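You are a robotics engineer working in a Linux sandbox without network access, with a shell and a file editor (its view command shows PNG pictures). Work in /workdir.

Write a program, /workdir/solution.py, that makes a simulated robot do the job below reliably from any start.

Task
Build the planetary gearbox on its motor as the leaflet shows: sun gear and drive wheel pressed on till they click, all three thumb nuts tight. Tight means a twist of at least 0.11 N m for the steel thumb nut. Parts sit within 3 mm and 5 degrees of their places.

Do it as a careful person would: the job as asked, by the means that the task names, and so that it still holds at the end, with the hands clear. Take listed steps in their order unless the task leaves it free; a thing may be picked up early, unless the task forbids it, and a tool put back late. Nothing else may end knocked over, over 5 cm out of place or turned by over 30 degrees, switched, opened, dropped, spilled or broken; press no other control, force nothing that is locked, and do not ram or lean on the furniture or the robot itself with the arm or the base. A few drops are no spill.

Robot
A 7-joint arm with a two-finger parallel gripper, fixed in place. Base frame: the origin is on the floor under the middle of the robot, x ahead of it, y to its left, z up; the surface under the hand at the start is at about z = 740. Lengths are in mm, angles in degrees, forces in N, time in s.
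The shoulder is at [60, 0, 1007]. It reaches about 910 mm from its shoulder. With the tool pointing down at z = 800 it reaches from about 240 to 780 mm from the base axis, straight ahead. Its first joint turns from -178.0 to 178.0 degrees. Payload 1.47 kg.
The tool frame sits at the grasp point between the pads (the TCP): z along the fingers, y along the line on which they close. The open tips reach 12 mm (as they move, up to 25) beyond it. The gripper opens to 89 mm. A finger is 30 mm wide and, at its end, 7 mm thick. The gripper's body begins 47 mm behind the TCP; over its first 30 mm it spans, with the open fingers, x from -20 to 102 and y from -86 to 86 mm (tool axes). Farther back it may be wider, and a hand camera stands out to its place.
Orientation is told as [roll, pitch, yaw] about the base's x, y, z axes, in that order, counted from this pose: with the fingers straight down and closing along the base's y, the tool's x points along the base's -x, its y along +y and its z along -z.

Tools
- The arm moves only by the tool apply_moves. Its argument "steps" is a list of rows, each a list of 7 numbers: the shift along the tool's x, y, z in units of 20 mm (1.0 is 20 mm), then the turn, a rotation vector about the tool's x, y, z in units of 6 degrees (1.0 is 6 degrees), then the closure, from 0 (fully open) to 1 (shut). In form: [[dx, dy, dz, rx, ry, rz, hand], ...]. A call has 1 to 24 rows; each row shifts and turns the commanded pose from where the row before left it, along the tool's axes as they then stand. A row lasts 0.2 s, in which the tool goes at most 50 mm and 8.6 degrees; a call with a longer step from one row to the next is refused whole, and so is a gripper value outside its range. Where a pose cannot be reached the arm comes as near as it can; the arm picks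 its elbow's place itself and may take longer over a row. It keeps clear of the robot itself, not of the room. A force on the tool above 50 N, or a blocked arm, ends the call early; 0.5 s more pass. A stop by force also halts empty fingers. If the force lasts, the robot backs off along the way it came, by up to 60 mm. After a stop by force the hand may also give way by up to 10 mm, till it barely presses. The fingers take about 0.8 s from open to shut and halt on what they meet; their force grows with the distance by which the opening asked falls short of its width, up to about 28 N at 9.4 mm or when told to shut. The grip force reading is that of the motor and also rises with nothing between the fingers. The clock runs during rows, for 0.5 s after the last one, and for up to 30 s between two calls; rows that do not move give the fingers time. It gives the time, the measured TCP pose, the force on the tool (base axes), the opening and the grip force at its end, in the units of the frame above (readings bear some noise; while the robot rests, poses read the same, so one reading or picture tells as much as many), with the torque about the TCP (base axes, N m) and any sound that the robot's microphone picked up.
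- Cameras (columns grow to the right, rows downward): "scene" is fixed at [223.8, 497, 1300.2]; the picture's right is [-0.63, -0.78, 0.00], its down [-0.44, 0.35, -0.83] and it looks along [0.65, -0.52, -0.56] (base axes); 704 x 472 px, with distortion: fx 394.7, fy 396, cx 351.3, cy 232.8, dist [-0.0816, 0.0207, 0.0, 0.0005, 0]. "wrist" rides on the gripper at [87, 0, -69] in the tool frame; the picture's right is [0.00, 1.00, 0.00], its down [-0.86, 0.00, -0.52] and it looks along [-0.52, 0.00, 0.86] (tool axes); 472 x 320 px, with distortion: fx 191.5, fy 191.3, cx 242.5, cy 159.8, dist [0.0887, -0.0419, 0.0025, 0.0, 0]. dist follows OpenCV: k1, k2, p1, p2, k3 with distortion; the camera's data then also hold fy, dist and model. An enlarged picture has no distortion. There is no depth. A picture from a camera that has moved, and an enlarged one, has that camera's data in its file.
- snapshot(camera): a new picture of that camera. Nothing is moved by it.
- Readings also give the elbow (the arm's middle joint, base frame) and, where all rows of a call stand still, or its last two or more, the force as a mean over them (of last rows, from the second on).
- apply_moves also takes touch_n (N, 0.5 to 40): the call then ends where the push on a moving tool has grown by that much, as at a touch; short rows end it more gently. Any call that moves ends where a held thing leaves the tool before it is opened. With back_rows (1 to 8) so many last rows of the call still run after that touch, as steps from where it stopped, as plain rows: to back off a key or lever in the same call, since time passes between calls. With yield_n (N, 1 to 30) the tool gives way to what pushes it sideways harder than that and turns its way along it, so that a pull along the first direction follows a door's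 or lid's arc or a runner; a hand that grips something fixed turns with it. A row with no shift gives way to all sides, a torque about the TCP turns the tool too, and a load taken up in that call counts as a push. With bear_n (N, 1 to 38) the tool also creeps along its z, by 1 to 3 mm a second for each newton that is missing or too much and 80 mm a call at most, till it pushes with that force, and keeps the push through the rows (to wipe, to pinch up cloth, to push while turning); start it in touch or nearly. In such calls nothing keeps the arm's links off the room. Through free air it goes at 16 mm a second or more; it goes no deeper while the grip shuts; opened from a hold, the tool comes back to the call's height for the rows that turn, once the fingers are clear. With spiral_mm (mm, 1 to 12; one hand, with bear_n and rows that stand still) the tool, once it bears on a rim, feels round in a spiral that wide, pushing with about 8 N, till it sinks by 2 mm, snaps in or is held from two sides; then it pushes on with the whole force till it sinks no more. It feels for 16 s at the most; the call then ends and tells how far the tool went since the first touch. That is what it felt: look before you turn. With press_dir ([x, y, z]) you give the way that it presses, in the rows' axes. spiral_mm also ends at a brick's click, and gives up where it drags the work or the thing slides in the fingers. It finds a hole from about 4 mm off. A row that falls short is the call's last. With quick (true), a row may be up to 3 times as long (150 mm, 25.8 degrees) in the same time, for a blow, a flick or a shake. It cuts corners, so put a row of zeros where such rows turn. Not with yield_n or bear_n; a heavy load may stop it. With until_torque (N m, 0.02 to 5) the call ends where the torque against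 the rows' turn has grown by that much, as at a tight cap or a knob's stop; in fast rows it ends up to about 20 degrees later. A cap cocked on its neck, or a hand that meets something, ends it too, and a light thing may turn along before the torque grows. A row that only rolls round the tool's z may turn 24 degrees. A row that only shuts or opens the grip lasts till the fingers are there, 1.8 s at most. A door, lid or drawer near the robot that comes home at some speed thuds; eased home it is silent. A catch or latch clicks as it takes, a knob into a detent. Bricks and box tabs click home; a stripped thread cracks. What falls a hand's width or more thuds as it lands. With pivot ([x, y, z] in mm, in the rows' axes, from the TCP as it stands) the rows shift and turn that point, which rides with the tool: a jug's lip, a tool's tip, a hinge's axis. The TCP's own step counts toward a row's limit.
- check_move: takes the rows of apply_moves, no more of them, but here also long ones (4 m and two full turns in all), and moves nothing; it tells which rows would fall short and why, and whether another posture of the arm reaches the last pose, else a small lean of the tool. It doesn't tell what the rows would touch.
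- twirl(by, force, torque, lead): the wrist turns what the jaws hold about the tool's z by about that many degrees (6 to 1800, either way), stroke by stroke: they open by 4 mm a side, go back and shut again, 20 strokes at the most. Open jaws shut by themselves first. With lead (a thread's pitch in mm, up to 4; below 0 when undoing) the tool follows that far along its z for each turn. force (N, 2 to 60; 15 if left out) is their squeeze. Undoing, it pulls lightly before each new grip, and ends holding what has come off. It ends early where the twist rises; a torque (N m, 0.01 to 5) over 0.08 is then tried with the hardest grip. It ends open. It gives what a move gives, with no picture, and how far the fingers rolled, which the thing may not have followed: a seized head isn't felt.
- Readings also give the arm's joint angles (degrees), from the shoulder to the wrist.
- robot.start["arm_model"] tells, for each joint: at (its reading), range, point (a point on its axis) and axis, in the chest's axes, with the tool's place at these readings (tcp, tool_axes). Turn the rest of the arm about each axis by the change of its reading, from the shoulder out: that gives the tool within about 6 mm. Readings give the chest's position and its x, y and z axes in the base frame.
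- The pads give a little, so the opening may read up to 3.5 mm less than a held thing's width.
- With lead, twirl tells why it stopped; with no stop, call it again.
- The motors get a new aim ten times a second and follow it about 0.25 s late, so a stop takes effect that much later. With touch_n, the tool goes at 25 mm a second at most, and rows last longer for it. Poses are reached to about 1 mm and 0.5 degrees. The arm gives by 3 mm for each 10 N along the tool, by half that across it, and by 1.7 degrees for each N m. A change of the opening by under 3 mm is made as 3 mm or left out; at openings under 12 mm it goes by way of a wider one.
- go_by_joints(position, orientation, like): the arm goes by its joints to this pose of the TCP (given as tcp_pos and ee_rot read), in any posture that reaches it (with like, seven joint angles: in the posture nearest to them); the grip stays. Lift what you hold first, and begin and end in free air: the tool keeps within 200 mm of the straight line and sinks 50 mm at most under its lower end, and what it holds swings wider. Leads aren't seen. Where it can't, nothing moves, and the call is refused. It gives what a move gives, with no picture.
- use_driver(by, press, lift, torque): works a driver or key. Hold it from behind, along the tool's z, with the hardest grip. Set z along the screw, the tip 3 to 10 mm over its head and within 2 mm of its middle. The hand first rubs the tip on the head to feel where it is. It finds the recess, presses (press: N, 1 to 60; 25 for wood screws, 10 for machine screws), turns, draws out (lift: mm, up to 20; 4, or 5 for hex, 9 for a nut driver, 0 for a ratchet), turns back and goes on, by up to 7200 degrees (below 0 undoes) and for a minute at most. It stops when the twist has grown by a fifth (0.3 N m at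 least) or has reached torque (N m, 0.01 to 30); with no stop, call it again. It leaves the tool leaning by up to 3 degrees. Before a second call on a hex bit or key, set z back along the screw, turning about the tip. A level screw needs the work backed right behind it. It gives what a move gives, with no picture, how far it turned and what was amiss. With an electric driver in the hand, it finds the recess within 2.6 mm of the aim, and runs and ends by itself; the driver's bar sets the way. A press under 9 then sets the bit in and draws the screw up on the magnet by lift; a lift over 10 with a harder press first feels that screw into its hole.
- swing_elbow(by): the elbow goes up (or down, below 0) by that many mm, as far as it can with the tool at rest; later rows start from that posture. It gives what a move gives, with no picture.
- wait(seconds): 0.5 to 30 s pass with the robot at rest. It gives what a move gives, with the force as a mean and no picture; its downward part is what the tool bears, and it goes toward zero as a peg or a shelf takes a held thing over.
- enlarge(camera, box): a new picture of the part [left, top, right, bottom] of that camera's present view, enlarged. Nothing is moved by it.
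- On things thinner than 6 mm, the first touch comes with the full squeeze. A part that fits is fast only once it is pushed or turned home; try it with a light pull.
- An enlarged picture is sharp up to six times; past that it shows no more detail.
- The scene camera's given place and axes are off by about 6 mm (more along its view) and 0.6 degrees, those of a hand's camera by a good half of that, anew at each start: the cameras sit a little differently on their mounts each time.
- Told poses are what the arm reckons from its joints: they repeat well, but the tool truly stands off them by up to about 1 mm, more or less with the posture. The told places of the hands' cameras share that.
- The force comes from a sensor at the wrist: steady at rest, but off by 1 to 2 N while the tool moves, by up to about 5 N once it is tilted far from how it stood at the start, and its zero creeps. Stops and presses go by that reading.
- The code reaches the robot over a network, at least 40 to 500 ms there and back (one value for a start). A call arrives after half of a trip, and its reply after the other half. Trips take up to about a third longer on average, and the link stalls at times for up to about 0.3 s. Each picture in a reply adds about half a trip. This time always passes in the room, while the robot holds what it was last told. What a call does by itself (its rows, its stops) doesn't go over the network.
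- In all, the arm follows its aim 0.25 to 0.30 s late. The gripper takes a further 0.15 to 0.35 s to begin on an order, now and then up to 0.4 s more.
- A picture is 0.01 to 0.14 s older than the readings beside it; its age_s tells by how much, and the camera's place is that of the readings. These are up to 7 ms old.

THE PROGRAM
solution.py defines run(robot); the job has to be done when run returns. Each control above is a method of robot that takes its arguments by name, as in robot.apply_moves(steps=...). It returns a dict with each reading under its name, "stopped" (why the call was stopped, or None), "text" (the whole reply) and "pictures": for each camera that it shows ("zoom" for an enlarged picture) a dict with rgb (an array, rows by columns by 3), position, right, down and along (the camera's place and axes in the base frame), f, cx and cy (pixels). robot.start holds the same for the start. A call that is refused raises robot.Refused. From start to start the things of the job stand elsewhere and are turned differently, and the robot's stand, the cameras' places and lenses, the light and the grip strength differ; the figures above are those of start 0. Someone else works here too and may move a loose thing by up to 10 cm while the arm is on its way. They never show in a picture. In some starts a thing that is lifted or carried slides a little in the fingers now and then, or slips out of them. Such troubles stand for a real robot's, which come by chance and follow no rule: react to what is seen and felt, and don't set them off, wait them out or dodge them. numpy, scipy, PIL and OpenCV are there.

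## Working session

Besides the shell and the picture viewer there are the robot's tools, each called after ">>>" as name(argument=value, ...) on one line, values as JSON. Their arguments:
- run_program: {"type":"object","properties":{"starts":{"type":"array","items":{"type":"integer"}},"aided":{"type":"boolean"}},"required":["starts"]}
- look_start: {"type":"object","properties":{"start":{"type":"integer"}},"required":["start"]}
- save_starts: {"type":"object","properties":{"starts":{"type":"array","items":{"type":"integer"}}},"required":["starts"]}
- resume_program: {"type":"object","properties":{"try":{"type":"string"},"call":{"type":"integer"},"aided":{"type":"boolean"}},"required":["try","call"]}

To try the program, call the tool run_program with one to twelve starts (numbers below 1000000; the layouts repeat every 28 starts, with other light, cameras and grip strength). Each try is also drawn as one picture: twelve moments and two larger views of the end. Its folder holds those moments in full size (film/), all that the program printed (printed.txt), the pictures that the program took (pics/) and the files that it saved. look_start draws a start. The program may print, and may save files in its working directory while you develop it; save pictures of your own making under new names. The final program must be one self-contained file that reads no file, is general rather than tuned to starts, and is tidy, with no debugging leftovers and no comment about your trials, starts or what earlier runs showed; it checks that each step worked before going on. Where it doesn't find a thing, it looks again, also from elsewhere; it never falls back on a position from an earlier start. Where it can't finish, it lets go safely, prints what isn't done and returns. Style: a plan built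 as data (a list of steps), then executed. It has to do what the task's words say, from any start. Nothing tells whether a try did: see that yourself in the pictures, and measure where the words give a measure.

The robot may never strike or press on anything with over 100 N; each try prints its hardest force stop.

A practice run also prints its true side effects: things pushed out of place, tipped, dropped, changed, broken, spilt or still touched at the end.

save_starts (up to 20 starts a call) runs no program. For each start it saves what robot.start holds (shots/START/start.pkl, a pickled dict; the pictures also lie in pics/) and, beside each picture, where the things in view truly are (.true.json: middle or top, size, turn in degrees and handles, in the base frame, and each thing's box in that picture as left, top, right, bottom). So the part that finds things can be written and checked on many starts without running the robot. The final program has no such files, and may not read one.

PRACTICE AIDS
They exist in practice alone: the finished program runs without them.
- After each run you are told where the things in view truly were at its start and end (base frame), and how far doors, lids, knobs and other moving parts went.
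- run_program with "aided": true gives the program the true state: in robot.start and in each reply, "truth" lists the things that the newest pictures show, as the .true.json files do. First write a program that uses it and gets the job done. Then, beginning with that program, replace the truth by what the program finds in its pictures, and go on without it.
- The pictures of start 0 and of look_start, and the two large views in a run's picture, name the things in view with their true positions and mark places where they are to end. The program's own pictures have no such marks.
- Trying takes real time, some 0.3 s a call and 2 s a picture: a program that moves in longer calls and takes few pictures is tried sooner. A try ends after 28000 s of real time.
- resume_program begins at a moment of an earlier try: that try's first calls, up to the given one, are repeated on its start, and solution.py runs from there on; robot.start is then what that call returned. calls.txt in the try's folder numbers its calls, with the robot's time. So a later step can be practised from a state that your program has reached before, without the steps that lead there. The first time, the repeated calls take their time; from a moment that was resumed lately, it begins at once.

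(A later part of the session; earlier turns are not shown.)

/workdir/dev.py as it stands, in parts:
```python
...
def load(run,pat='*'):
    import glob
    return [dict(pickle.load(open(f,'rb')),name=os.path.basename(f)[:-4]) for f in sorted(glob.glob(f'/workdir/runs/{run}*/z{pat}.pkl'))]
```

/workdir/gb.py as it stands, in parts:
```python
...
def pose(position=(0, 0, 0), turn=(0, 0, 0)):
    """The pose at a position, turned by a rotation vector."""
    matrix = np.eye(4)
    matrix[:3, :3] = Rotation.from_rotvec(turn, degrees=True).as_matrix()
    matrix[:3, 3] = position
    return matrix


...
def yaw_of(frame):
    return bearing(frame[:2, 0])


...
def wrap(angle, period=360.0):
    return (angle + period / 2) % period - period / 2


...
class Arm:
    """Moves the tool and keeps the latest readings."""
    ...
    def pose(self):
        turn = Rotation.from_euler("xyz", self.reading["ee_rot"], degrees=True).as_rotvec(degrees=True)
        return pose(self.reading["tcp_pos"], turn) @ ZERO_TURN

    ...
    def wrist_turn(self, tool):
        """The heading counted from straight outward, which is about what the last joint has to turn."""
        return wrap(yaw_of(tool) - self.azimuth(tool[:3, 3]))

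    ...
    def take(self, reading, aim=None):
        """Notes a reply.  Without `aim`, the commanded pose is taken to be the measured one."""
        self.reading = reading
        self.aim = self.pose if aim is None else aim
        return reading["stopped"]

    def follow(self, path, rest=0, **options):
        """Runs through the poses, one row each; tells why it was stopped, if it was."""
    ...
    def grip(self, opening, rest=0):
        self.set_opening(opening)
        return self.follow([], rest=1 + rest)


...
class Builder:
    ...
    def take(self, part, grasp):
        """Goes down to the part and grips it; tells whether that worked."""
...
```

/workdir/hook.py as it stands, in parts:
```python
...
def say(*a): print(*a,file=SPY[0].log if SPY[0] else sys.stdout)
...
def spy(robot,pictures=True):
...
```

```bash
cd /workdir; grep -n -i -B1 -A3 "twirl" runs/009_start0/log.txt | cut -c1-520 | head -80; grep -n -i "twist" runs/009_start29/log.txt | cut -c1-600 | head; cat runs/010_start0/printed.txt | tail -20
```

```text
288-GAP steel thumb nut 6.20
289:#238 t424 twirl {'by': 1800, 'force': 20, 'torque': 0.16, 'lead': 1.0} P[579.2 130.3 862.1] R[0.2 0.2 34.5] F[-0.1 0.2 -0.1] T[-0.03 0.03 0.01] w26.0 g0.1  {'fingers rolled': 1180.0, 'strokes': 7}
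290-: [196.9, 55.9, 1264.8]
291-chest position: [-0.0, 0.3, 1007.0]
292-chest axes: [[1.0, 0.0, 0.0], [0.0, 1.0, 0.0], [0.0, 0.0, 1.0]]
--
295-GAP steel thumb nut 2.80
296:#239 t484 twirl {'by': 1800, 'force': 20, 'torque': 0.16, 'lead': 1.0} P[579.3 130.4 859.3] R[0.7 -0.3 33.8] F[0.1 0.2 -0.3] T[-0.03 0.03 0.00] w26.0 g0.1  {'fingers rolled': 900.0, 'strokes': 6}
297-: [197.0, 57.8, 1264.8]
298-chest position: [-0.0, 0.3, 1007.0]
299-chest axes: [[1.0, 0.0, 0.0], [0.0, 1.0, 0.0], [0.0, 0.0, 1.0]]
--
302-GAP steel thumb nut -0.00
303:#240 t507 twirl {'by': 1800, 'force': 20, 'torque': 0.16, 'lead': 1.0} P[579.4 130.5 859.5] R[0.1 -0.7 114.9] F[0.3 0.4 0.0] T[-0.08 0.05 0.00] w26.0 g0.0 STOP the twist at the wrist rose to the torque asked for {'fingers rolled': 85.0, 'strokes': 3}
304-: [201.0, 42.0, 1266.1]
305-chest position: [-0.0, 0.3, 1007.0]
306-chest axes: [[1.0, 0.0, 0.0], [0.0, 1.0, 0.0], [0.0, 0.0, 1.0]]
--
331-GAP steel thumb nut 6.30
332:#258 t597 twirl {'by': 1800, 'force': 20, 'torque': 0.16, 'lead': 1.0} P[579.0 69.8 862.2] R[-1.2 -0.1 24.6] F[0.7 0.3 -0.2] T[-0.06 0.09 0.00] w26.0 g0.1  {'fingers rolled': 1160.0, 'strokes': 7}
333-: [191.1, 41.0, 1271.0]
334-chest position: [-0.0, 0.3, 1007.0]
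335-chest axes: [[1.0, 0.0, 0.0], [0.0, 1.0, 0.0], [0.0, 0.0, 1.0]]
--
338-GAP steel thumb nut 2.80
339:#259 t657 twirl {'by': 1800, 'force': 20, 'torque': 0.16, 'lead': 1.0} P[579.4 69.6 860.1] R[-1.0 0.1 24.2] F[1.0 0.0 -0.3] T[-0.02 0.12 -0.01] w26.0 g0.0  {'fingers rolled': 900.0, 'strokes': 6}
340-: [192.1, 43.1, 1270.0]
341-chest position: [-0.0, 0.3, 1007.0]
342-chest axes: [[1.0, 0.0, 0.0], [0.0, 1.0, 0.0], [0.0, 0.0, 1.0]]
--
345-GAP steel thumb nut 0.70
346:#260 t689 twirl {'by': 1800, 'force': 20, 'torque': 0.16, 'lead': 1.0} P[578.9 69.7 859.8] R[0.3 0.8 135.7] F[0.5 0.1 -0.3] T[-0.02 0.07 -0.01] w25.6 g0.0 STOP the twist at the wrist rose to the torque asked for {'fingers rolled': 109.0, 'strokes': 4}
347-: [195.0, 23.1, 1272.1]
348-chest position: [-0.0, 0.3, 1007.0]
349-chest axes: [[1.0, 0.0, 0.0], [0.0, 1.0, 0.0], [0.0, 0.0, 1.0]]
--
374-GAP steel thumb nut 6.50
375:#278 t779 twirl {'by': 1800, 'force': 20, 'torque': 0.16, 'lead': 1.0} P[632.8 99.6 862.6] R[0.8 -0.1 -1.3] F[0.6 0.4 0.0] T[-0.08 0.06 -0.01] w25.6 g0.2  {'fingers rolled': 1170.0, 'strokes': 7}
376-: [225.9, 105.9, 1230.0]
377-chest position: [-0.0, 0.3, 1007.0]
378-chest axes: [[1.0, 0.0, 0.0], [0.0, 1.0, 0.0], [0.0, 0.0, 1.0]]
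--
381-GAP steel thumb nut 3.70
382:#279 t839 twirl {'by': 1800, 'force': 20, 'torque': 0.16, 'lead': 1.0} P[632.9 99.4 860.6] R[1.2 -0.6 -1.8] F[0.6 0.3 -0.1] T[-0.09 0.10 -0.01] w25.6 g0.1  {'fingers rolled': 900.0, 'strokes': 6}
383-: [225.9, 104.0, 1231.1]
384-chest position: [-0.0, 0.3, 1007.0]
385-chest axes: [[1.0, 0.0, 0.0], [0.0, 1.0, 0.0], [0.0, 0.0, 1.0]]
--
388-GAP steel thumb nut 1.70
389:#280 t862 twirl {'by': 1800, 'force': 20, 'torque': 0.16, 'lead': 1.0} P[633.8 98.4 864.2] R[-1.3 0.4 164.6] F[-0.2 -0.3 2.6] T[-0.09 0.07 -0.01] w0.0 g22.9 STOP the grip shut on nothing {'fingers rolled': 10.0, 'strokes': 1}
390-: [233.8, 44.2, 1245.1]
391-chest position: [-0.0, 0.3, 1007.0]
392-chest axes: [[1.0, 0.0, 0.0], [0.0, 1.0, 0.0], [0.0, 0.0, 1.0]]
--
396-GAP steel thumb nut 5.30
397:#281 t864 twirl {'by': 1800, 'force': 20, 'torque': 0.16, 'lead': 1.0} P[634.1 98.2 864.7] R[-1.3 0.5 164.6] F[0.6 0.4 -0.2] T[-0.09 0.09 -0.01] w0.0 g23.2 STOP the jaws are shut, and hold nothing {'fingers rolled': 0.0, 'strokes': 0}
398-: [233.0, 44.0, 1245.2]
399-chest position: [-0.0, 0.3, 1007.0]
400-chest axes: [[1.0, 0.0, 0.0], [0.0, 1.0, 0.0], [0.0, 0.0, 1.0]]
--
404-GAP steel thumb nut 5.80
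405:#282 t867 twirl {'by': 1800, 'force': 20, 'torque': 0.16, 'lead': 1.0} P[634.1 98.2 864.7] R[-1.3 0.5 164.6] F[0.6 0.4 -0.1] T[-0.10 0.13 -0.01] w0.0 g22.7 STOP the jaws are shut, and hold nothing {'fingers rolled': 0.0, 'strokes': 0}
406-: [233.0, 44.0, 1245.2]
407-chest position: [-0.0, 0.3, 1007.0]
408-chest axes: [[1.0, 0.0, 0.0], [0.0, 1.0, 0.0], [0.0, 0.0, 1.0]]
369:#269 t635 twirl {'by': 1800, 'force': 20, 'torque': 0.16, 'lead': 1.0} P[580.0 130.2 860.3] R[-0.6 0.3 143.5] F[0.4 0.2 -0.6] T[-0.03 0.04 0.01] w25.9 g0.0 STOP the twist at the wrist rose to the torque asked for {'fingers rolled': 244.0, 'strokes': 4}
375:stopped: the twist at the wrist rose to the torque asked for
412:#289 t822 twirl {'by': 1800, 'force': 20, 'torque': 0.16, 'lead': 1.0} P[579.5 69.2 860.1] R[-0.5 0.7 -115.0] F[0.0 -0.5 -0.2] T[0.02 0.02 0.02] w25.9 g0.0 STOP the twist at the wrist rose to the torque asked for {'fingers rolled': 235.0, 'strokes': 5}
418:stopped: the twist at the wrist rose to the torque asked for
```

```bash
cd /workdir; python3 -c "
import json
d=json.load(open('shots/0/pics/000_scene.true.json'))
for t in d['things']: print(t)
" | cut -c1-260
cat > solution.py <<'E'
import sys; sys.path.insert(0,'/workdir')
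import gb,hook
from gb import *
from hook import say,f1
def run(robot):
    robot=hook.spy(robot)
    arm=Arm(robot);arm.closure=1.0
    def roll(by,step,**k):
        n=int(np.ceil(abs(by)/step));a=arm.aim
        return arm.follow([a@pose(turn=(0,0,by*i/n)) for i in range(1,n+1)],**k)
    tot=0
    for i in range(20):
        roll(10,5,rest=2);tot+=10
        T=[arm.reading['wrist_torque'][2]]
        for _ in range(3): arm.follow([],rest=1);T.append(arm.reading['wrist_torque'][2])
        say('ANG',tot,T)
        if np.mean(T)>0.21: break
    r=robot.wait(seconds=3);say(r['text'])
    arm.grip(22)
    for _ in range(3): arm.follow([],rest=1)
E
```

```text
{'name': 'planet carrier', 'centre': [519.0, 34.0, 754.0], 'size': [39.0, 39.0, 27.0], 'yaw': 100.0, 'tilt': 0, 'foot_top_z': [740.0, 767.0], 'box': [431, 313, 453, 337]}
{'name': 'planet gear', 'centre': [629.0, 332.0, 749.0], 'size': [17.0, 17.0, 18.0], 'yaw': -78.0, 'tilt': 0, 'foot_top_z': [740.0, 758.0], 'box': [271, 366, 281, 379]}
{'name': 'planet gear', 'centre': [476.0, 116.0, 749.0], 'size': [17.0, 17.0, 18.0], 'yaw': 72.0, 'tilt': 0, 'foot_top_z': [740.0, 758.0], 'box': [425, 357, 436, 371]}
{'name': 'planet gear', 'centre': [561.0, 357.0, 749.0], 'size': [17.0, 17.0, 18.0], 'yaw': 106.0, 'tilt': 0, 'foot_top_z': [740.0, 758.0], 'box': [278, 403, 290, 417]}
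{'name': 'ring gear', 'centre': [596.0, -66.0, 754.0], 'size': [75.0, 70.0, 29.0], 'yaw': 119.0, 'tilt': 0, 'foot_top_z': [740.0, 769.0], 'box': [427, 262, 464, 294]}
{'name': 'output carrier', 'centre': [369.0, -157.0, 758.0], 'size': [39.0, 39.0, 36.0], 'yaw': 166.0, 'tilt': 0, 'foot_top_z': [740.0, 776.0], 'box': [554, 311, 577, 334]}
{'name': 'gearbox cover', 'centre': [428.0, -29.0, 747.0], 'size': [75.0, 70.0, 14.0], 'yaw': 62.0, 'tilt': 0, 'foot_top_z': [740.0, 754.0], 'box': [476, 323, 516, 357]}
{'name': 'output bearing', 'centre': [422.0, 150.0, 743.0], 'size': [22.0, 22.0, 7.0], 'yaw': 154.0, 'tilt': 0, 'foot_top_z': [740.0, 747.0], 'box': [434, 390, 449, 405]}
{'name': 'sun gear', 'centre': [708.0, 19.0, 745.0], 'size': [17.0, 17.0, 10.0], 'yaw': 3.0, 'tilt': 0, 'foot_top_z': [740.0, 750.0], 'box': [378, 271, 385, 278]}
{'name': 'steel thumb nut', 'centre': [540.0, 211.0, 748.0], 'size': [17.0, 17.0, 16.0], 'yaw': -110.0, 'tilt': 0, 'foot_top_z': [740.0, 756.0], 'box': [359, 362, 370, 375]}
{'name': 'steel thumb nut', 'centre': [557.0, 272.0, 748.0], 'size': [17.0, 17.0, 16.0], 'yaw': -137.0, 'tilt': 0, 'foot_top_z': [740.0, 756.0], 'box': [324, 375, 336, 387]}
{'name': 'steel thumb nut', 'centre': [715.0, 70.0, 748.0], 'size': [17.0, 17.0, 16.0], 'yaw': -172.0, 'tilt': 0, 'foot_top_z': [740.0, 756.0], 'box': [357, 276, 365, 286]}
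{'name': 'filament drive wheel', 'centre': [756.0, -68.0, 749.0], 'size': [20.0, 20.0, 17.0], 'yaw': 127.0, 'tilt': 0, 'foot_top_z': [740.0, 757.0], 'box': [390, 243, 399, 254]}
{'name': 'motor strap', 'centre': [557.0, -355.0, 744.0], 'size': [34.0, 78.0, 8.0], 'yaw': -95.0, 'tilt': 0, 'foot_top_z': [740.0, 748.0], 'box': [516, 234, 548, 254]}
{'name': 'shaft coupler', 'centre': [642.0, -335.0, 752.0], 'size': [19.0, 19.0, 25.0], 'yaw': 90.0, 'tilt': 0, 'foot_top_z': [740.0, 765.0], 'box': [494, 222, 504, 235]}
{'name': 'lift motor', 'centre': [542.0, -435.0, 770.0], 'size': [42.0, 42.0, 60.0], 'yaw': -84.0, 'tilt': 0, 'foot_top_z': [740.0, 800.0], 'box': [542, 216, 567, 241]}
```

>>> resume_program(try="010_start0", call=56, aided=true)

```text
start 0: the program ran to its end; ended at 141 s after 85 calls; force stops 0; side effects: none; picture: runs/011_start0/film.png
truly, at the start (base frame, mm): planet carrier middle [519.0, 34.0, 754.0], turned 100.0 degrees; planet gear middle [629.0, 332.0, 749.0], turned -78.0 degrees; planet gear middle [476.0, 116.0, 749.0], turned 72.0 degrees; planet gear middle [561.0, 357.0, 749.0], turned 106.0 degrees; ring gear middle [596.0, -66.0, 754.0], turned 119.0 degrees; output carrier middle [369.0, -157.0, 758.0], turned 166.0 degrees; gearbox cover middle [428.0, -29.0, 747.0], turned 62.0 degrees; output bearing middle [422.0, 150.0, 743.0], turned 154.0 degrees; sun gear middle [708.0, 19.0, 745.0], turned 3.0 degrees; steel thumb nut middle [540.0, 211.0, 748.0], turned -110.0 degrees; steel thumb nut middle [557.0, 272.0, 748.0], turned -137.0 degrees; steel thumb nut middle [715.0, 70.0, 748.0], turned -172.0 degrees; filament drive wheel middle [756.0, -68.0, 749.0], turned 127.0 degrees; motor strap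 middle [557.0, -355.0, 744.0], turned -95.0 degrees; shaft coupler middle [642.0, -335.0, 752.0], turned 90.0 degrees; lift motor middle [542.0, -435.0, 770.0], turned -84.0 degrees
truly, at the end (base frame, mm): planet carrier middle [519.0, 34.0, 754.0], turned 100.0 degrees; planet gear middle [629.0, 332.0, 749.0], turned -78.0 degrees; planet gear middle [476.0, 116.0, 749.0], turned 72.0 degrees; planet gear middle [561.0, 357.0, 749.0], turned 106.0 degrees; ring gear middle [596.0, -66.0, 754.0], turned 119.0 degrees; output carrier middle [369.0, -157.0, 758.0], turned 166.0 degrees; gearbox cover middle [428.0, -29.0, 747.0], turned 62.0 degrees; output bearing middle [422.0, 150.0, 743.0], turned 154.0 degrees; sun gear middle [708.0, 19.0, 745.0], turned 3.0 degrees; steel thumb nut middle [540.0, 211.0, 748.0], turned -110.0 degrees; steel thumb nut middle [557.0, 272.0, 748.0], turned -137.0 degrees; steel thumb nut middle [715.0, 70.0, 748.0], turned -172.0 degrees; filament drive wheel middle [756.0, -68.0, 749.0], turned 127.0 degrees; leaflet middle [901.0, 5.0, 873.0], turned -89.0 degrees
```

```bash
cd /workdir; head -5 runs/010_start0/calls.txt; grep -n "until_torque" runs/010_start0/calls.txt | cut -c1-200| head -12; wc -l runs/010_start0/calls.txt
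```

```text
1 3.8 s go_by_joints
2 4.8 s apply_moves
3 6.0 s apply_moves
4 6.2 s enlarge
5 6.6 s enlarge
378 runs/010_start0/calls.txt
```

```bash
cd /workdir; sed -n 278,283p runs/010_start0/calls.txt
cat > solution.py <<'E'
import sys; sys.path.insert(0,'/workdir')
import gb,hook
from gb import *
from hook import say,f1
def run(robot):
    robot=hook.spy(robot)
    arm=Arm(robot);arm.closure=1.0
    def roll(by,step,**k):
        n=int(np.ceil(abs(by)/step));a=arm.aim
        return arm.follow([a@pose(turn=(0,0,by*i/n)) for i in range(1,n+1)],**k)
    def nut():
        r=robot.snapshot(camera='wrist')
        return [(t['centre'],t['yaw']) for t in r.get('truth',[]) if 'nut' in t['name'] and t['centre'][2]>800]
    tot=0
    say('ANG',tot,nut())
    for i in range(20):
        roll(10,5,rest=2);tot+=10
        T=[arm.reading['wrist_torque'][2]]
        for _ in range(3): arm.follow([],rest=1);T.append(arm.reading['wrist_torque'][2])
        say('ANG',tot,T,nut())
        if np.mean(T)>0.21: break
    r=robot.wait(seconds=3);say(r['text'])
    arm.grip(22)
    for _ in range(3): arm.follow([],rest=1)
    say('ANG',tot,nut())
E
```

```text
278 445.6 s apply_moves
279 446.6 s apply_moves
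280 450.2 s apply_moves
281 451.6 s apply_moves
282 453.0 s apply_moves
283 454.4 s apply_moves
```

>>> resume_program(try="010_start0", call=280, aided=true)

```text
start 0: the program ran to its end; ended at 557 s after 107 calls; force stops 0; side effects: none; picture: runs/012_start0/film.png
truly, at the start (base frame, mm): planet carrier middle [519.0, 34.0, 754.0], turned 100.0 degrees; planet gear middle [629.0, 332.0, 749.0], turned -78.0 degrees; planet gear middle [476.0, 116.0, 749.0], turned 72.0 degrees; planet gear middle [561.0, 357.0, 749.0], turned 106.0 degrees; ring gear middle [596.0, -66.0, 754.0], turned 119.0 degrees; output carrier middle [369.0, -157.0, 758.0], turned 166.0 degrees; gearbox cover middle [428.0, -29.0, 747.0], turned 62.0 degrees; output bearing middle [422.0, 150.0, 743.0], turned 154.0 degrees; sun gear middle [708.0, 19.0, 745.0], turned 3.0 degrees; steel thumb nut middle [540.0, 211.0, 748.0], turned -110.0 degrees; steel thumb nut middle [557.0, 272.0, 748.0], turned -137.0 degrees; steel thumb nut middle [715.0, 70.0, 748.0], turned -172.0 degrees; filament drive wheel middle [756.0, -68.0, 749.0], turned 127.0 degrees; motor strap middle [557.0, -355.0, 744.0], turned -95.0 degrees; shaft coupler middle [642.0, -335.0, 752.0], turned 90.0 degrees; lift motor middle [542.0, -435.0, 770.0], turned -84.0 degrees
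truly, at the end (base frame, mm): ring gear middle [593.0, 94.0, 802.0], turned 150.0 degrees; output carrier middle [597.0, 100.0, 828.0], turned 153.0 degrees; gearbox cover middle [594.0, 93.0, 824.0], turned 150.0 degrees; output bearing middle [597.0, 100.0, 829.0], turned -85.0 degrees; steel thumb nut middle [579.0, 131.0, 830.0], turned -28.0 degrees; steel thumb nut middle [557.0, 272.0, 748.0], turned -137.0 degrees; steel thumb nut middle [715.0, 70.0, 748.0], turned -172.0 degrees; filament drive wheel middle [756.0, -68.0, 749.0], turned 127.0 degrees; leaflet middle [901.0, 5.0, 873.0], turned -89.0 degrees
```

```bash
cd /workdir; grep ANG runs/012_start0/log.txt; tail -24 runs/012_start0/log.txt | cut -c1-200
```

```text
ANG 0 [([579.0, 131.0, 830.0], -4.0)]
ANG 10 [0.02, 0.02, 0.02, 0.02] [([579.0, 131.0, 830.0], -12.0)]
ANG 20 [0.05, 0.04, 0.04, 0.04] [([579.0, 131.0, 830.0], -18.0)]
ANG 30 [0.07, 0.02, 0.01, 0.0] [([579.0, 131.0, 830.0], -21.0)]
ANG 40 [0.07, 0.04, 0.05, 0.04] [([579.0, 131.0, 830.0], -21.0)]
ANG 50 [0.08, 0.06, 0.06, 0.05] [([579.0, 131.0, 830.0], -24.0)]
ANG 60 [0.05, 0.04, 0.03, 0.03] [([579.0, 131.0, 830.0], -24.0)]
ANG 70 [0.09, 0.04, 0.03, 0.03] [([579.0, 131.0, 830.0], -24.0)]
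ANG 80 [0.07, 0.04, 0.04, 0.03] [([579.0, 131.0, 830.0], -25.0)]
ANG 90 [0.09, 0.07, 0.05, 0.06] [([579.0, 131.0, 830.0], -25.0)]
ANG 100 [0.1, 0.07, 0.06, 0.06] [([579.0, 131.0, 830.0], -25.0)]
ANG 110 [0.03, 0.06, 0.04, 0.02] [([579.0, 131.0, 830.0], -26.0)]
ANG 120 [0.09, 0.05, 0.05, 0.06] [([579.0, 131.0, 830.0], -26.0)]
ANG 130 [0.09, 0.07, 0.03, 0.02] [([579.0, 131.0, 830.0], -26.0)]
ANG 140 [0.07, 0.06, 0.06, 0.05] [([579.0, 131.0, 830.0], -26.0)]
ANG 150 [0.06, 0.05, 0.04, 0.04] [([579.0, 131.0, 830.0], -27.0)]
ANG 160 [0.07, 0.05, 0.05, 0.03] [([579.0, 131.0, 830.0], -27.0)]
ANG 170 [0.05, 0.05, 0.04, 0.03] [([579.0, 131.0, 830.0], -27.0)]
ANG 180 [0.06, 0.02, 0.01, 0.0] [([579.0, 131.0, 830.0], -27.0)]
ANG 190 [0.07, 0.07, 0.06, 0.05] [([579.0, 131.0, 830.0], -28.0)]
ANG 200 [0.04, 0.03, 0.03, 0.01] [([579.0, 131.0, 830.0], -28.0)]
ANG 200 [([579.0, 131.0, 830.0], -28.0)]
ANG 190 [0.07, 0.07, 0.06, 0.05] [([579.0, 131.0, 830.0], -28.0)]
#97 t545 mv4  P[579.0 130.3 857.5] R[0.3 0.1 56.9] F[0.3 0.6 -0.3] T[-0.08 0.10 0.04] w16.8 g28.1  
#98 t546 mv1  P[579.0 130.3 857.5] R[0.3 0.2 56.9] F[0.4 0.6 -0.3] T[-0.05 0.07 0.03] w16.8 g28.0  
#99 t547 mv1  P[579.0 130.3 857.5] R[0.3 0.1 56.9] F[0.3 0.7 -0.4] T[-0.09 0.09 0.03] w16.8 g27.9  
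#100 t548 mv1  P[579.0 130.3 857.5] R[0.3 0.2 56.9] F[0.4 0.7 -0.4] T[-0.06 0.11 0.01] w16.8 g27.9  
ANG 200 [0.04, 0.03, 0.03, 0.01] [([579.0, 131.0, 830.0], -28.0)]
#102 t552 wait {'seconds': 3} P[579.0 130.3 857.5] R[0.3 0.2 56.9] F[0.4 0.7 -0.4] T[-0.09 0.06 0.00] w16.8 g27.4  
clock: 552.5
tcp_pos: [579.0, 130.3, 857.5]
ee_rot: [0.3, 0.2, 56.9]
ft_force: [0.4, 0.7, -0.3]
mean force: [0.43, 0.71, -0.36]
wrist_torque: [-0.09, 0.06, 0.0]
gripper_width: 16.8
grasp_force: 27.4
joint angles: [22.1, 19.9, -8.7, 110.2, 4.0, 50.5, 134.4]
elbow: [201.1, 48.0, 1265.0]
chest position: [-0.1, -0.0, 1007.2]
chest axes: [[1.0, 0.0, 0.0], [0.0, 1.0, 0.0], [0.0, 0.0, 1.0]]
#103 t554 mv1  P[579.1 130.3 857.5] R[0.3 0.2 56.9] F[0.5 0.5 -0.4] T[-0.09 0.07 -0.01] w21.6 g0.1  
#104 t555 mv1  P[579.0 130.3 857.5] R[0.3 0.2 56.9] F[0.6 0.4 -0.4] T[-0.09 0.07 0.00] w21.6 g0.0  
#105 t556 mv1  P[579.1 130.3 857.5] R[0.3 0.2 56.9] F[0.6 0.4 -0.4] T[-0.08 0.07 0.00] w21.6 g0.0  
#106 t557 mv1  P[579.1 130.3 857.5] R[0.3 0.2 56.9] F[0.6 0.4 -0.4] T[-0.10 0.08 0.00] w21.6 g0.1  
ANG 200 [([579.0, 131.0, 830.0], -28.0)]
```

```bash
cd /workdir; cat > solution.py <<'E'
import sys; sys.path.insert(0,'/workdir')
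import gb,hook
from gb import *
from hook import say,f1
def run(robot):
    robot=hook.spy(robot)
    arm=Arm(robot);arm.closure=1.0
    def roll(by,step,**k):
        n=int(np.ceil(abs(by)/step));a=arm.aim
        return arm.follow([a@pose(turn=(0,0,by*i/n)) for i in range(1,n+1)],**k)
    def nut():
        r=robot.snapshot(camera='wrist')
        return [(t['centre'],t['yaw']) for t in r.get('truth',[]) if 'nut' in t['name'] and t['centre'][2]>800]
    say('ANG',yaw_of(arm.pose),nut())
    roll(60,15);say('ANG',yaw_of(arm.pose),nut())
    for th in (0.04,0.04,0.06,0.08,0.10,0.12,0.14,0.16,0.18,0.20,0.23):
        arm.take(robot.wait(seconds=3));t0=arm.reading['wrist_torque'][2]
        if arm.wrist_turn(arm.aim)<-130:
            arm.grip(21.5);roll(-200,23);arm.grip(0,rest=1)
        y=yaw_of(arm.pose)
        stop=roll(36,1.5,until_torque=th)
        say('ANG',th,'base',t0,stop and stop[:18],'rolled %.1f'%wrap(y-yaw_of(arm.pose)),arm.reading['wrist_torque'][2],nut())
    for sp in (6,20):
      for th in (0.14,0.17,0.20,0.23):
        arm.take(robot.wait(seconds=3));t0=arm.reading['wrist_torque'][2]
        if arm.wrist_turn(arm.aim)<-90:
            arm.grip(21.5);roll(-200,23);arm.grip(0,rest=1)
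        y=yaw_of(arm.pose)
        stop=roll(60,sp,until_torque=th)
        say('ANG',sp,th,'base',t0,stop and stop[:18],'rolled %.1f'%wrap(y-yaw_of(arm.pose)),arm.reading['wrist_torque'][2],nut())
    arm.grip(22)
E
```

```text
(no output)
```

>>> resume_program(try="010_start0", call=279, aided=true)

```text
start 0: the program ran to its end; ended at 589 s after 64 calls; force stops 0; side effects: none; picture: runs/013_start0/film.png
truly, at the start (base frame, mm): planet carrier middle [519.0, 34.0, 754.0], turned 100.0 degrees; planet gear middle [629.0, 332.0, 749.0], turned -78.0 degrees; planet gear middle [476.0, 116.0, 749.0], turned 72.0 degrees; planet gear middle [561.0, 357.0, 749.0], turned 106.0 degrees; ring gear middle [596.0, -66.0, 754.0], turned 119.0 degrees; output carrier middle [369.0, -157.0, 758.0], turned 166.0 degrees; gearbox cover middle [428.0, -29.0, 747.0], turned 62.0 degrees; output bearing middle [422.0, 150.0, 743.0], turned 154.0 degrees; sun gear middle [708.0, 19.0, 745.0], turned 3.0 degrees; steel thumb nut middle [540.0, 211.0, 748.0], turned -110.0 degrees; steel thumb nut middle [557.0, 272.0, 748.0], turned -137.0 degrees; steel thumb nut middle [715.0, 70.0, 748.0], turned -172.0 degrees; filament drive wheel middle [756.0, -68.0, 749.0], turned 127.0 degrees; motor strap middle [557.0, -355.0, 744.0], turned -95.0 degrees; shaft coupler middle [642.0, -335.0, 752.0], turned 90.0 degrees; lift motor middle [542.0, -435.0, 770.0], turned -84.0 degrees
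truly, at the end (base frame, mm): ring gear middle [593.0, 94.0, 802.0], turned 150.0 degrees; output carrier middle [597.0, 100.0, 828.0], turned 153.0 degrees; gearbox cover middle [593.0, 93.0, 824.0], turned 150.0 degrees; output bearing middle [597.0, 100.0, 829.0], turned -85.0 degrees; steel thumb nut middle [579.0, 131.0, 830.0], turned -27.0 degrees; steel thumb nut middle [557.0, 272.0, 748.0], turned -137.0 degrees; steel thumb nut middle [715.0, 70.0, 748.0], turned -172.0 degrees; leaflet middle [901.0, 5.0, 873.0], turned -89.0 degrees
```

```bash
cd /workdir; grep ANG runs/013_start0/log.txt; grep -h -o " g[0-9.]* " runs/00[789]_*/log.txt | sort | uniq -c | sort -k1 -n -r | head -0; for r in runs/00[79]_*; do echo $r $(grep -o "w1[0-9.]* g[0-9.]*" $r/log.txt | awk '{print substr($2,2)}' | sort -n | tail -1); done
```

```text
ANG 164.3 [([579.0, 131.0, 830.0], 83.0)]
ANG 104.1 [([579.0, 131.0, 830.0], 23.0)]
ANG 0.04 base 0.01 stopped in row 14: rolled 20.0 -0.01 [([579.0, 131.0, 830.0], 3.0)]
ANG 0.04 base -0.01 stopped in row 2:  rolled 0.7 -0.01 [([579.0, 131.0, 830.0], 2.0)]
ANG 0.06 base -0.01 stopped in row 5:  rolled 5.6 -0.03 [([579.0, 131.0, 830.0], -3.0)]
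ANG 0.08 base -0.01 stopped in row 3:  rolled 2.4 -0.04 [([579.0, 131.0, 830.0], -5.0)]
ANG 0.1 base -0.01 stopped in row 6:  rolled 7.4 -0.04 [([579.0, 131.0, 830.0], -11.0)]
ANG 0.12 base -0.02 stopped in row 4:  rolled 4.8 -0.05 [([579.0, 131.0, 830.0], -14.0)]
ANG 0.14 base -0.01 stopped in row 5:  rolled 4.1 -0.08 [([579.0, 131.0, 830.0], -16.0)]
ANG 0.16 base -0.01 stopped in row 6:  rolled 6.2 -0.04 [([579.0, 131.0, 830.0], -20.0)]
ANG 0.18 base 0.0 stopped in row 17: rolled 22.2 -0.06 [([579.0, 131.0, 830.0], -23.0)]
ANG 0.2 base -0.01 stopped in row 3:  rolled 2.6 -0.04 [([579.0, 131.0, 830.0], -23.0)]
ANG 0.23 base 0.01 None rolled 35.6 0.12 [([579.0, 131.0, 830.0], -26.0)]
ANG 6 0.14 base 0.02 stopped in row 2:  rolled 3.3 -0.16 [([579.0, 131.0, 830.0], -26.0)]
ANG 6 0.17 base -0.03 stopped in row 3:  rolled 7.1 -0.07 [([579.0, 131.0, 830.0], -26.0)]
ANG 6 0.2 base -0.01 None rolled 60.1 0.07 [([579.0, 131.0, 830.0], -27.0)]
ANG 6 0.23 base 0.03 None rolled 59.9 0.14 [([579.0, 131.0, 830.0], -28.0)]
ANG 20 0.14 base 0.05 stopped in row 3:  rolled 20.6 -0.05 [([579.0, 131.0, 830.0], -18.0)]
ANG 20 0.17 base -0.03 stopped in row 3:  rolled 14.2 0.03 [([579.0, 131.0, 830.0], -8.0)]
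ANG 20 0.2 base 0.0 None rolled 60.0 0.03 [([579.0, 131.0, 830.0], -24.0)]
ANG 20 0.23 base -0.02 None rolled 59.8 0.1 [([579.0, 131.0, 830.0], -27.0)]
runs/007_start0
runs/007_start110
runs/007_start15
runs/007_start20
runs/007_start29
runs/007_start60
runs/009_start0 28.4
runs/009_start29 28.8
runs/009_start60 28.4
```

```bash
cd /workdir; nproc; free -g | head -2; grep -h "heard" runs/009_*/log.txt runs/008_*/log.txt | cut -c1-330; grep -h -i "spiral" runs/009_*/log.txt | cut -c1-400; grep -n -B6 -A8 "left the tool" runs/009_start60/log.txt | cut -c1-250
```

```text
2
               total        used        free      shared  buff/cache   available
Mem:               3           0           3           0           0           3
#312 t924 mv12 {'bear_n': 22} P[598.5 100.2 865.6] R[0.3 0.2 -74.8] F[-7.5 -1.4 18.9] T[-0.13 0.32 0.02] w19.5 g27.9  {'heard': 'snap'}
#307 t851 mv12 {'bear_n': 22} P[599.0 100.0 864.4] R[-0.3 0.4 164.9] F[-6.6 -2.6 18.4] T[-0.06 0.18 0.00] w19.6 g28.0  {'heard': 'snap'}
#124 t158 mv12 {'bear_n': 22} P[609.8 149.5 817.1] R[-0.2 0.2 179.8] F[-7.1 -2.6 18.5] T[-0.14 0.27 0.01] w17.1 g27.8  {'heard': 'snap'}
#268 t400 mv21  P[416.6 261.1 925.4] R[-0.1 0.2 -109.3] F[0.2 -0.6 -0.3] T[0.08 -0.01 0.00] w0.0 g23.0 STOP row 10: the held thing left the tool {'heard': 'thud'}
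#123 t171 mv12 {'bear_n': 20} P[608.1 149.7 817.5] R[-0.1 0.6 -179.6] F[-3.2 -1.4 15.0] T[-0.02 0.27 0.02] w17.1 g27.9  {'heard': 'snap'}
heard: snap
#192 t248 mv6 {'bear_n': 8, 'spiral_mm': 2.5} P[597.6 100.9 858.6] R[0.5 0.1 -178.7] F[-0.1 -0.6 7.2] T[0.01 -0.01 0.01] w7.9 g28.2 STOP row 6: it sank and bears again, or is held from two sides {'the tool went since the first touch': [-0.5, 0.0, -5.5]}
312-#263 t392 mv2  P[352.0 273.2 787.3] R[-0.1 0.0 -134.8] F[-0.2 -0.1 0.1] T[0.01 -0.05 0.00] w26.7 g0.0  
313-#264 t394 mv5 {'touch_n': 4} P[351.9 272.8 777.0] R[-0.1 0.1 -134.9] F[-0.2 -0.3 0.4] T[0.04 -0.04 0.00] w26.7 g0.1  
314-#265 t396 mv2  P[351.9 272.8 777.0] R[-0.1 0.1 -134.9] F[-0.2 -0.4 0.5] T[0.06 -0.02 0.00] w16.7 g27.5  
315-   fit steel thumb nut v[266] [352.14 273.07 740.67] yaw 0.1 lean 0.5 q 0.91 d[0.60 -0.04 -0.00] 0.0
316-#267 t398 mv2  P[352.0 272.9 787.3] R[-0.1 0.1 -134.9] F[-0.2 -0.2 -0.1] T[0.03 -0.03 -0.01] w16.7 g27.8  
317-HELD [0.12 0.14 36.48]
318:#268 t400 mv21  P[416.6 261.1 925.4] R[-0.1 0.2 -109.3] F[0.2 -0.6 -0.3] T[0.08 -0.01 0.00] w0.0 g23.0 STOP row 10: the held thing left the tool {'heard': 'thud'}
319-#271 t405 mv14  P[570.6 274.5 822.1] R[0.1 0.0 -149.9] F[-0.4 -0.1 0.0] T[0.00 -0.06 0.00] w26.7 g0.0  
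320-   search steel thumb nut v[272] [571.93 275.49 740.52] yaw -0.0 lean 0.0 q 0.85
321-#273 t407 mv2  P[572.3 275.6 787.8] R[0.1 0.0 -149.9] F[-0.4 -0.3 0.2] T[0.04 -0.06 0.00] w26.7 g0.0  
322-#274 t409 mv5 {'touch_n': 4} P[572.1 275.8 776.7] R[0.1 0.0 -149.9] F[-0.4 -0.1 0.2] T[0.02 -0.06 -0.01] w26.7 g0.0  
323-#275 t411 mv2  P[572.2 275.8 776.9] R[0.1 0.0 -149.9] F[-0.2 -0.3 0.4] T[0.03 -0.04 -0.01] w16.7 g27.4  
324-   fit steel thumb nut v[276] [572.34 275.78 740.61] yaw 0.0 lean 0.1 q 0.88 d[0.58 0.34 -0.00] 0.0
325-#277 t412 mv2  P[572.4 275.9 787.5] R[0.1 0.0 -149.9] F[-0.3 -0.2 -0.4] T[0.02 -0.07 0.00] w16.7 g28.3  
326-HELD [0.29 0.07 36.38]
```

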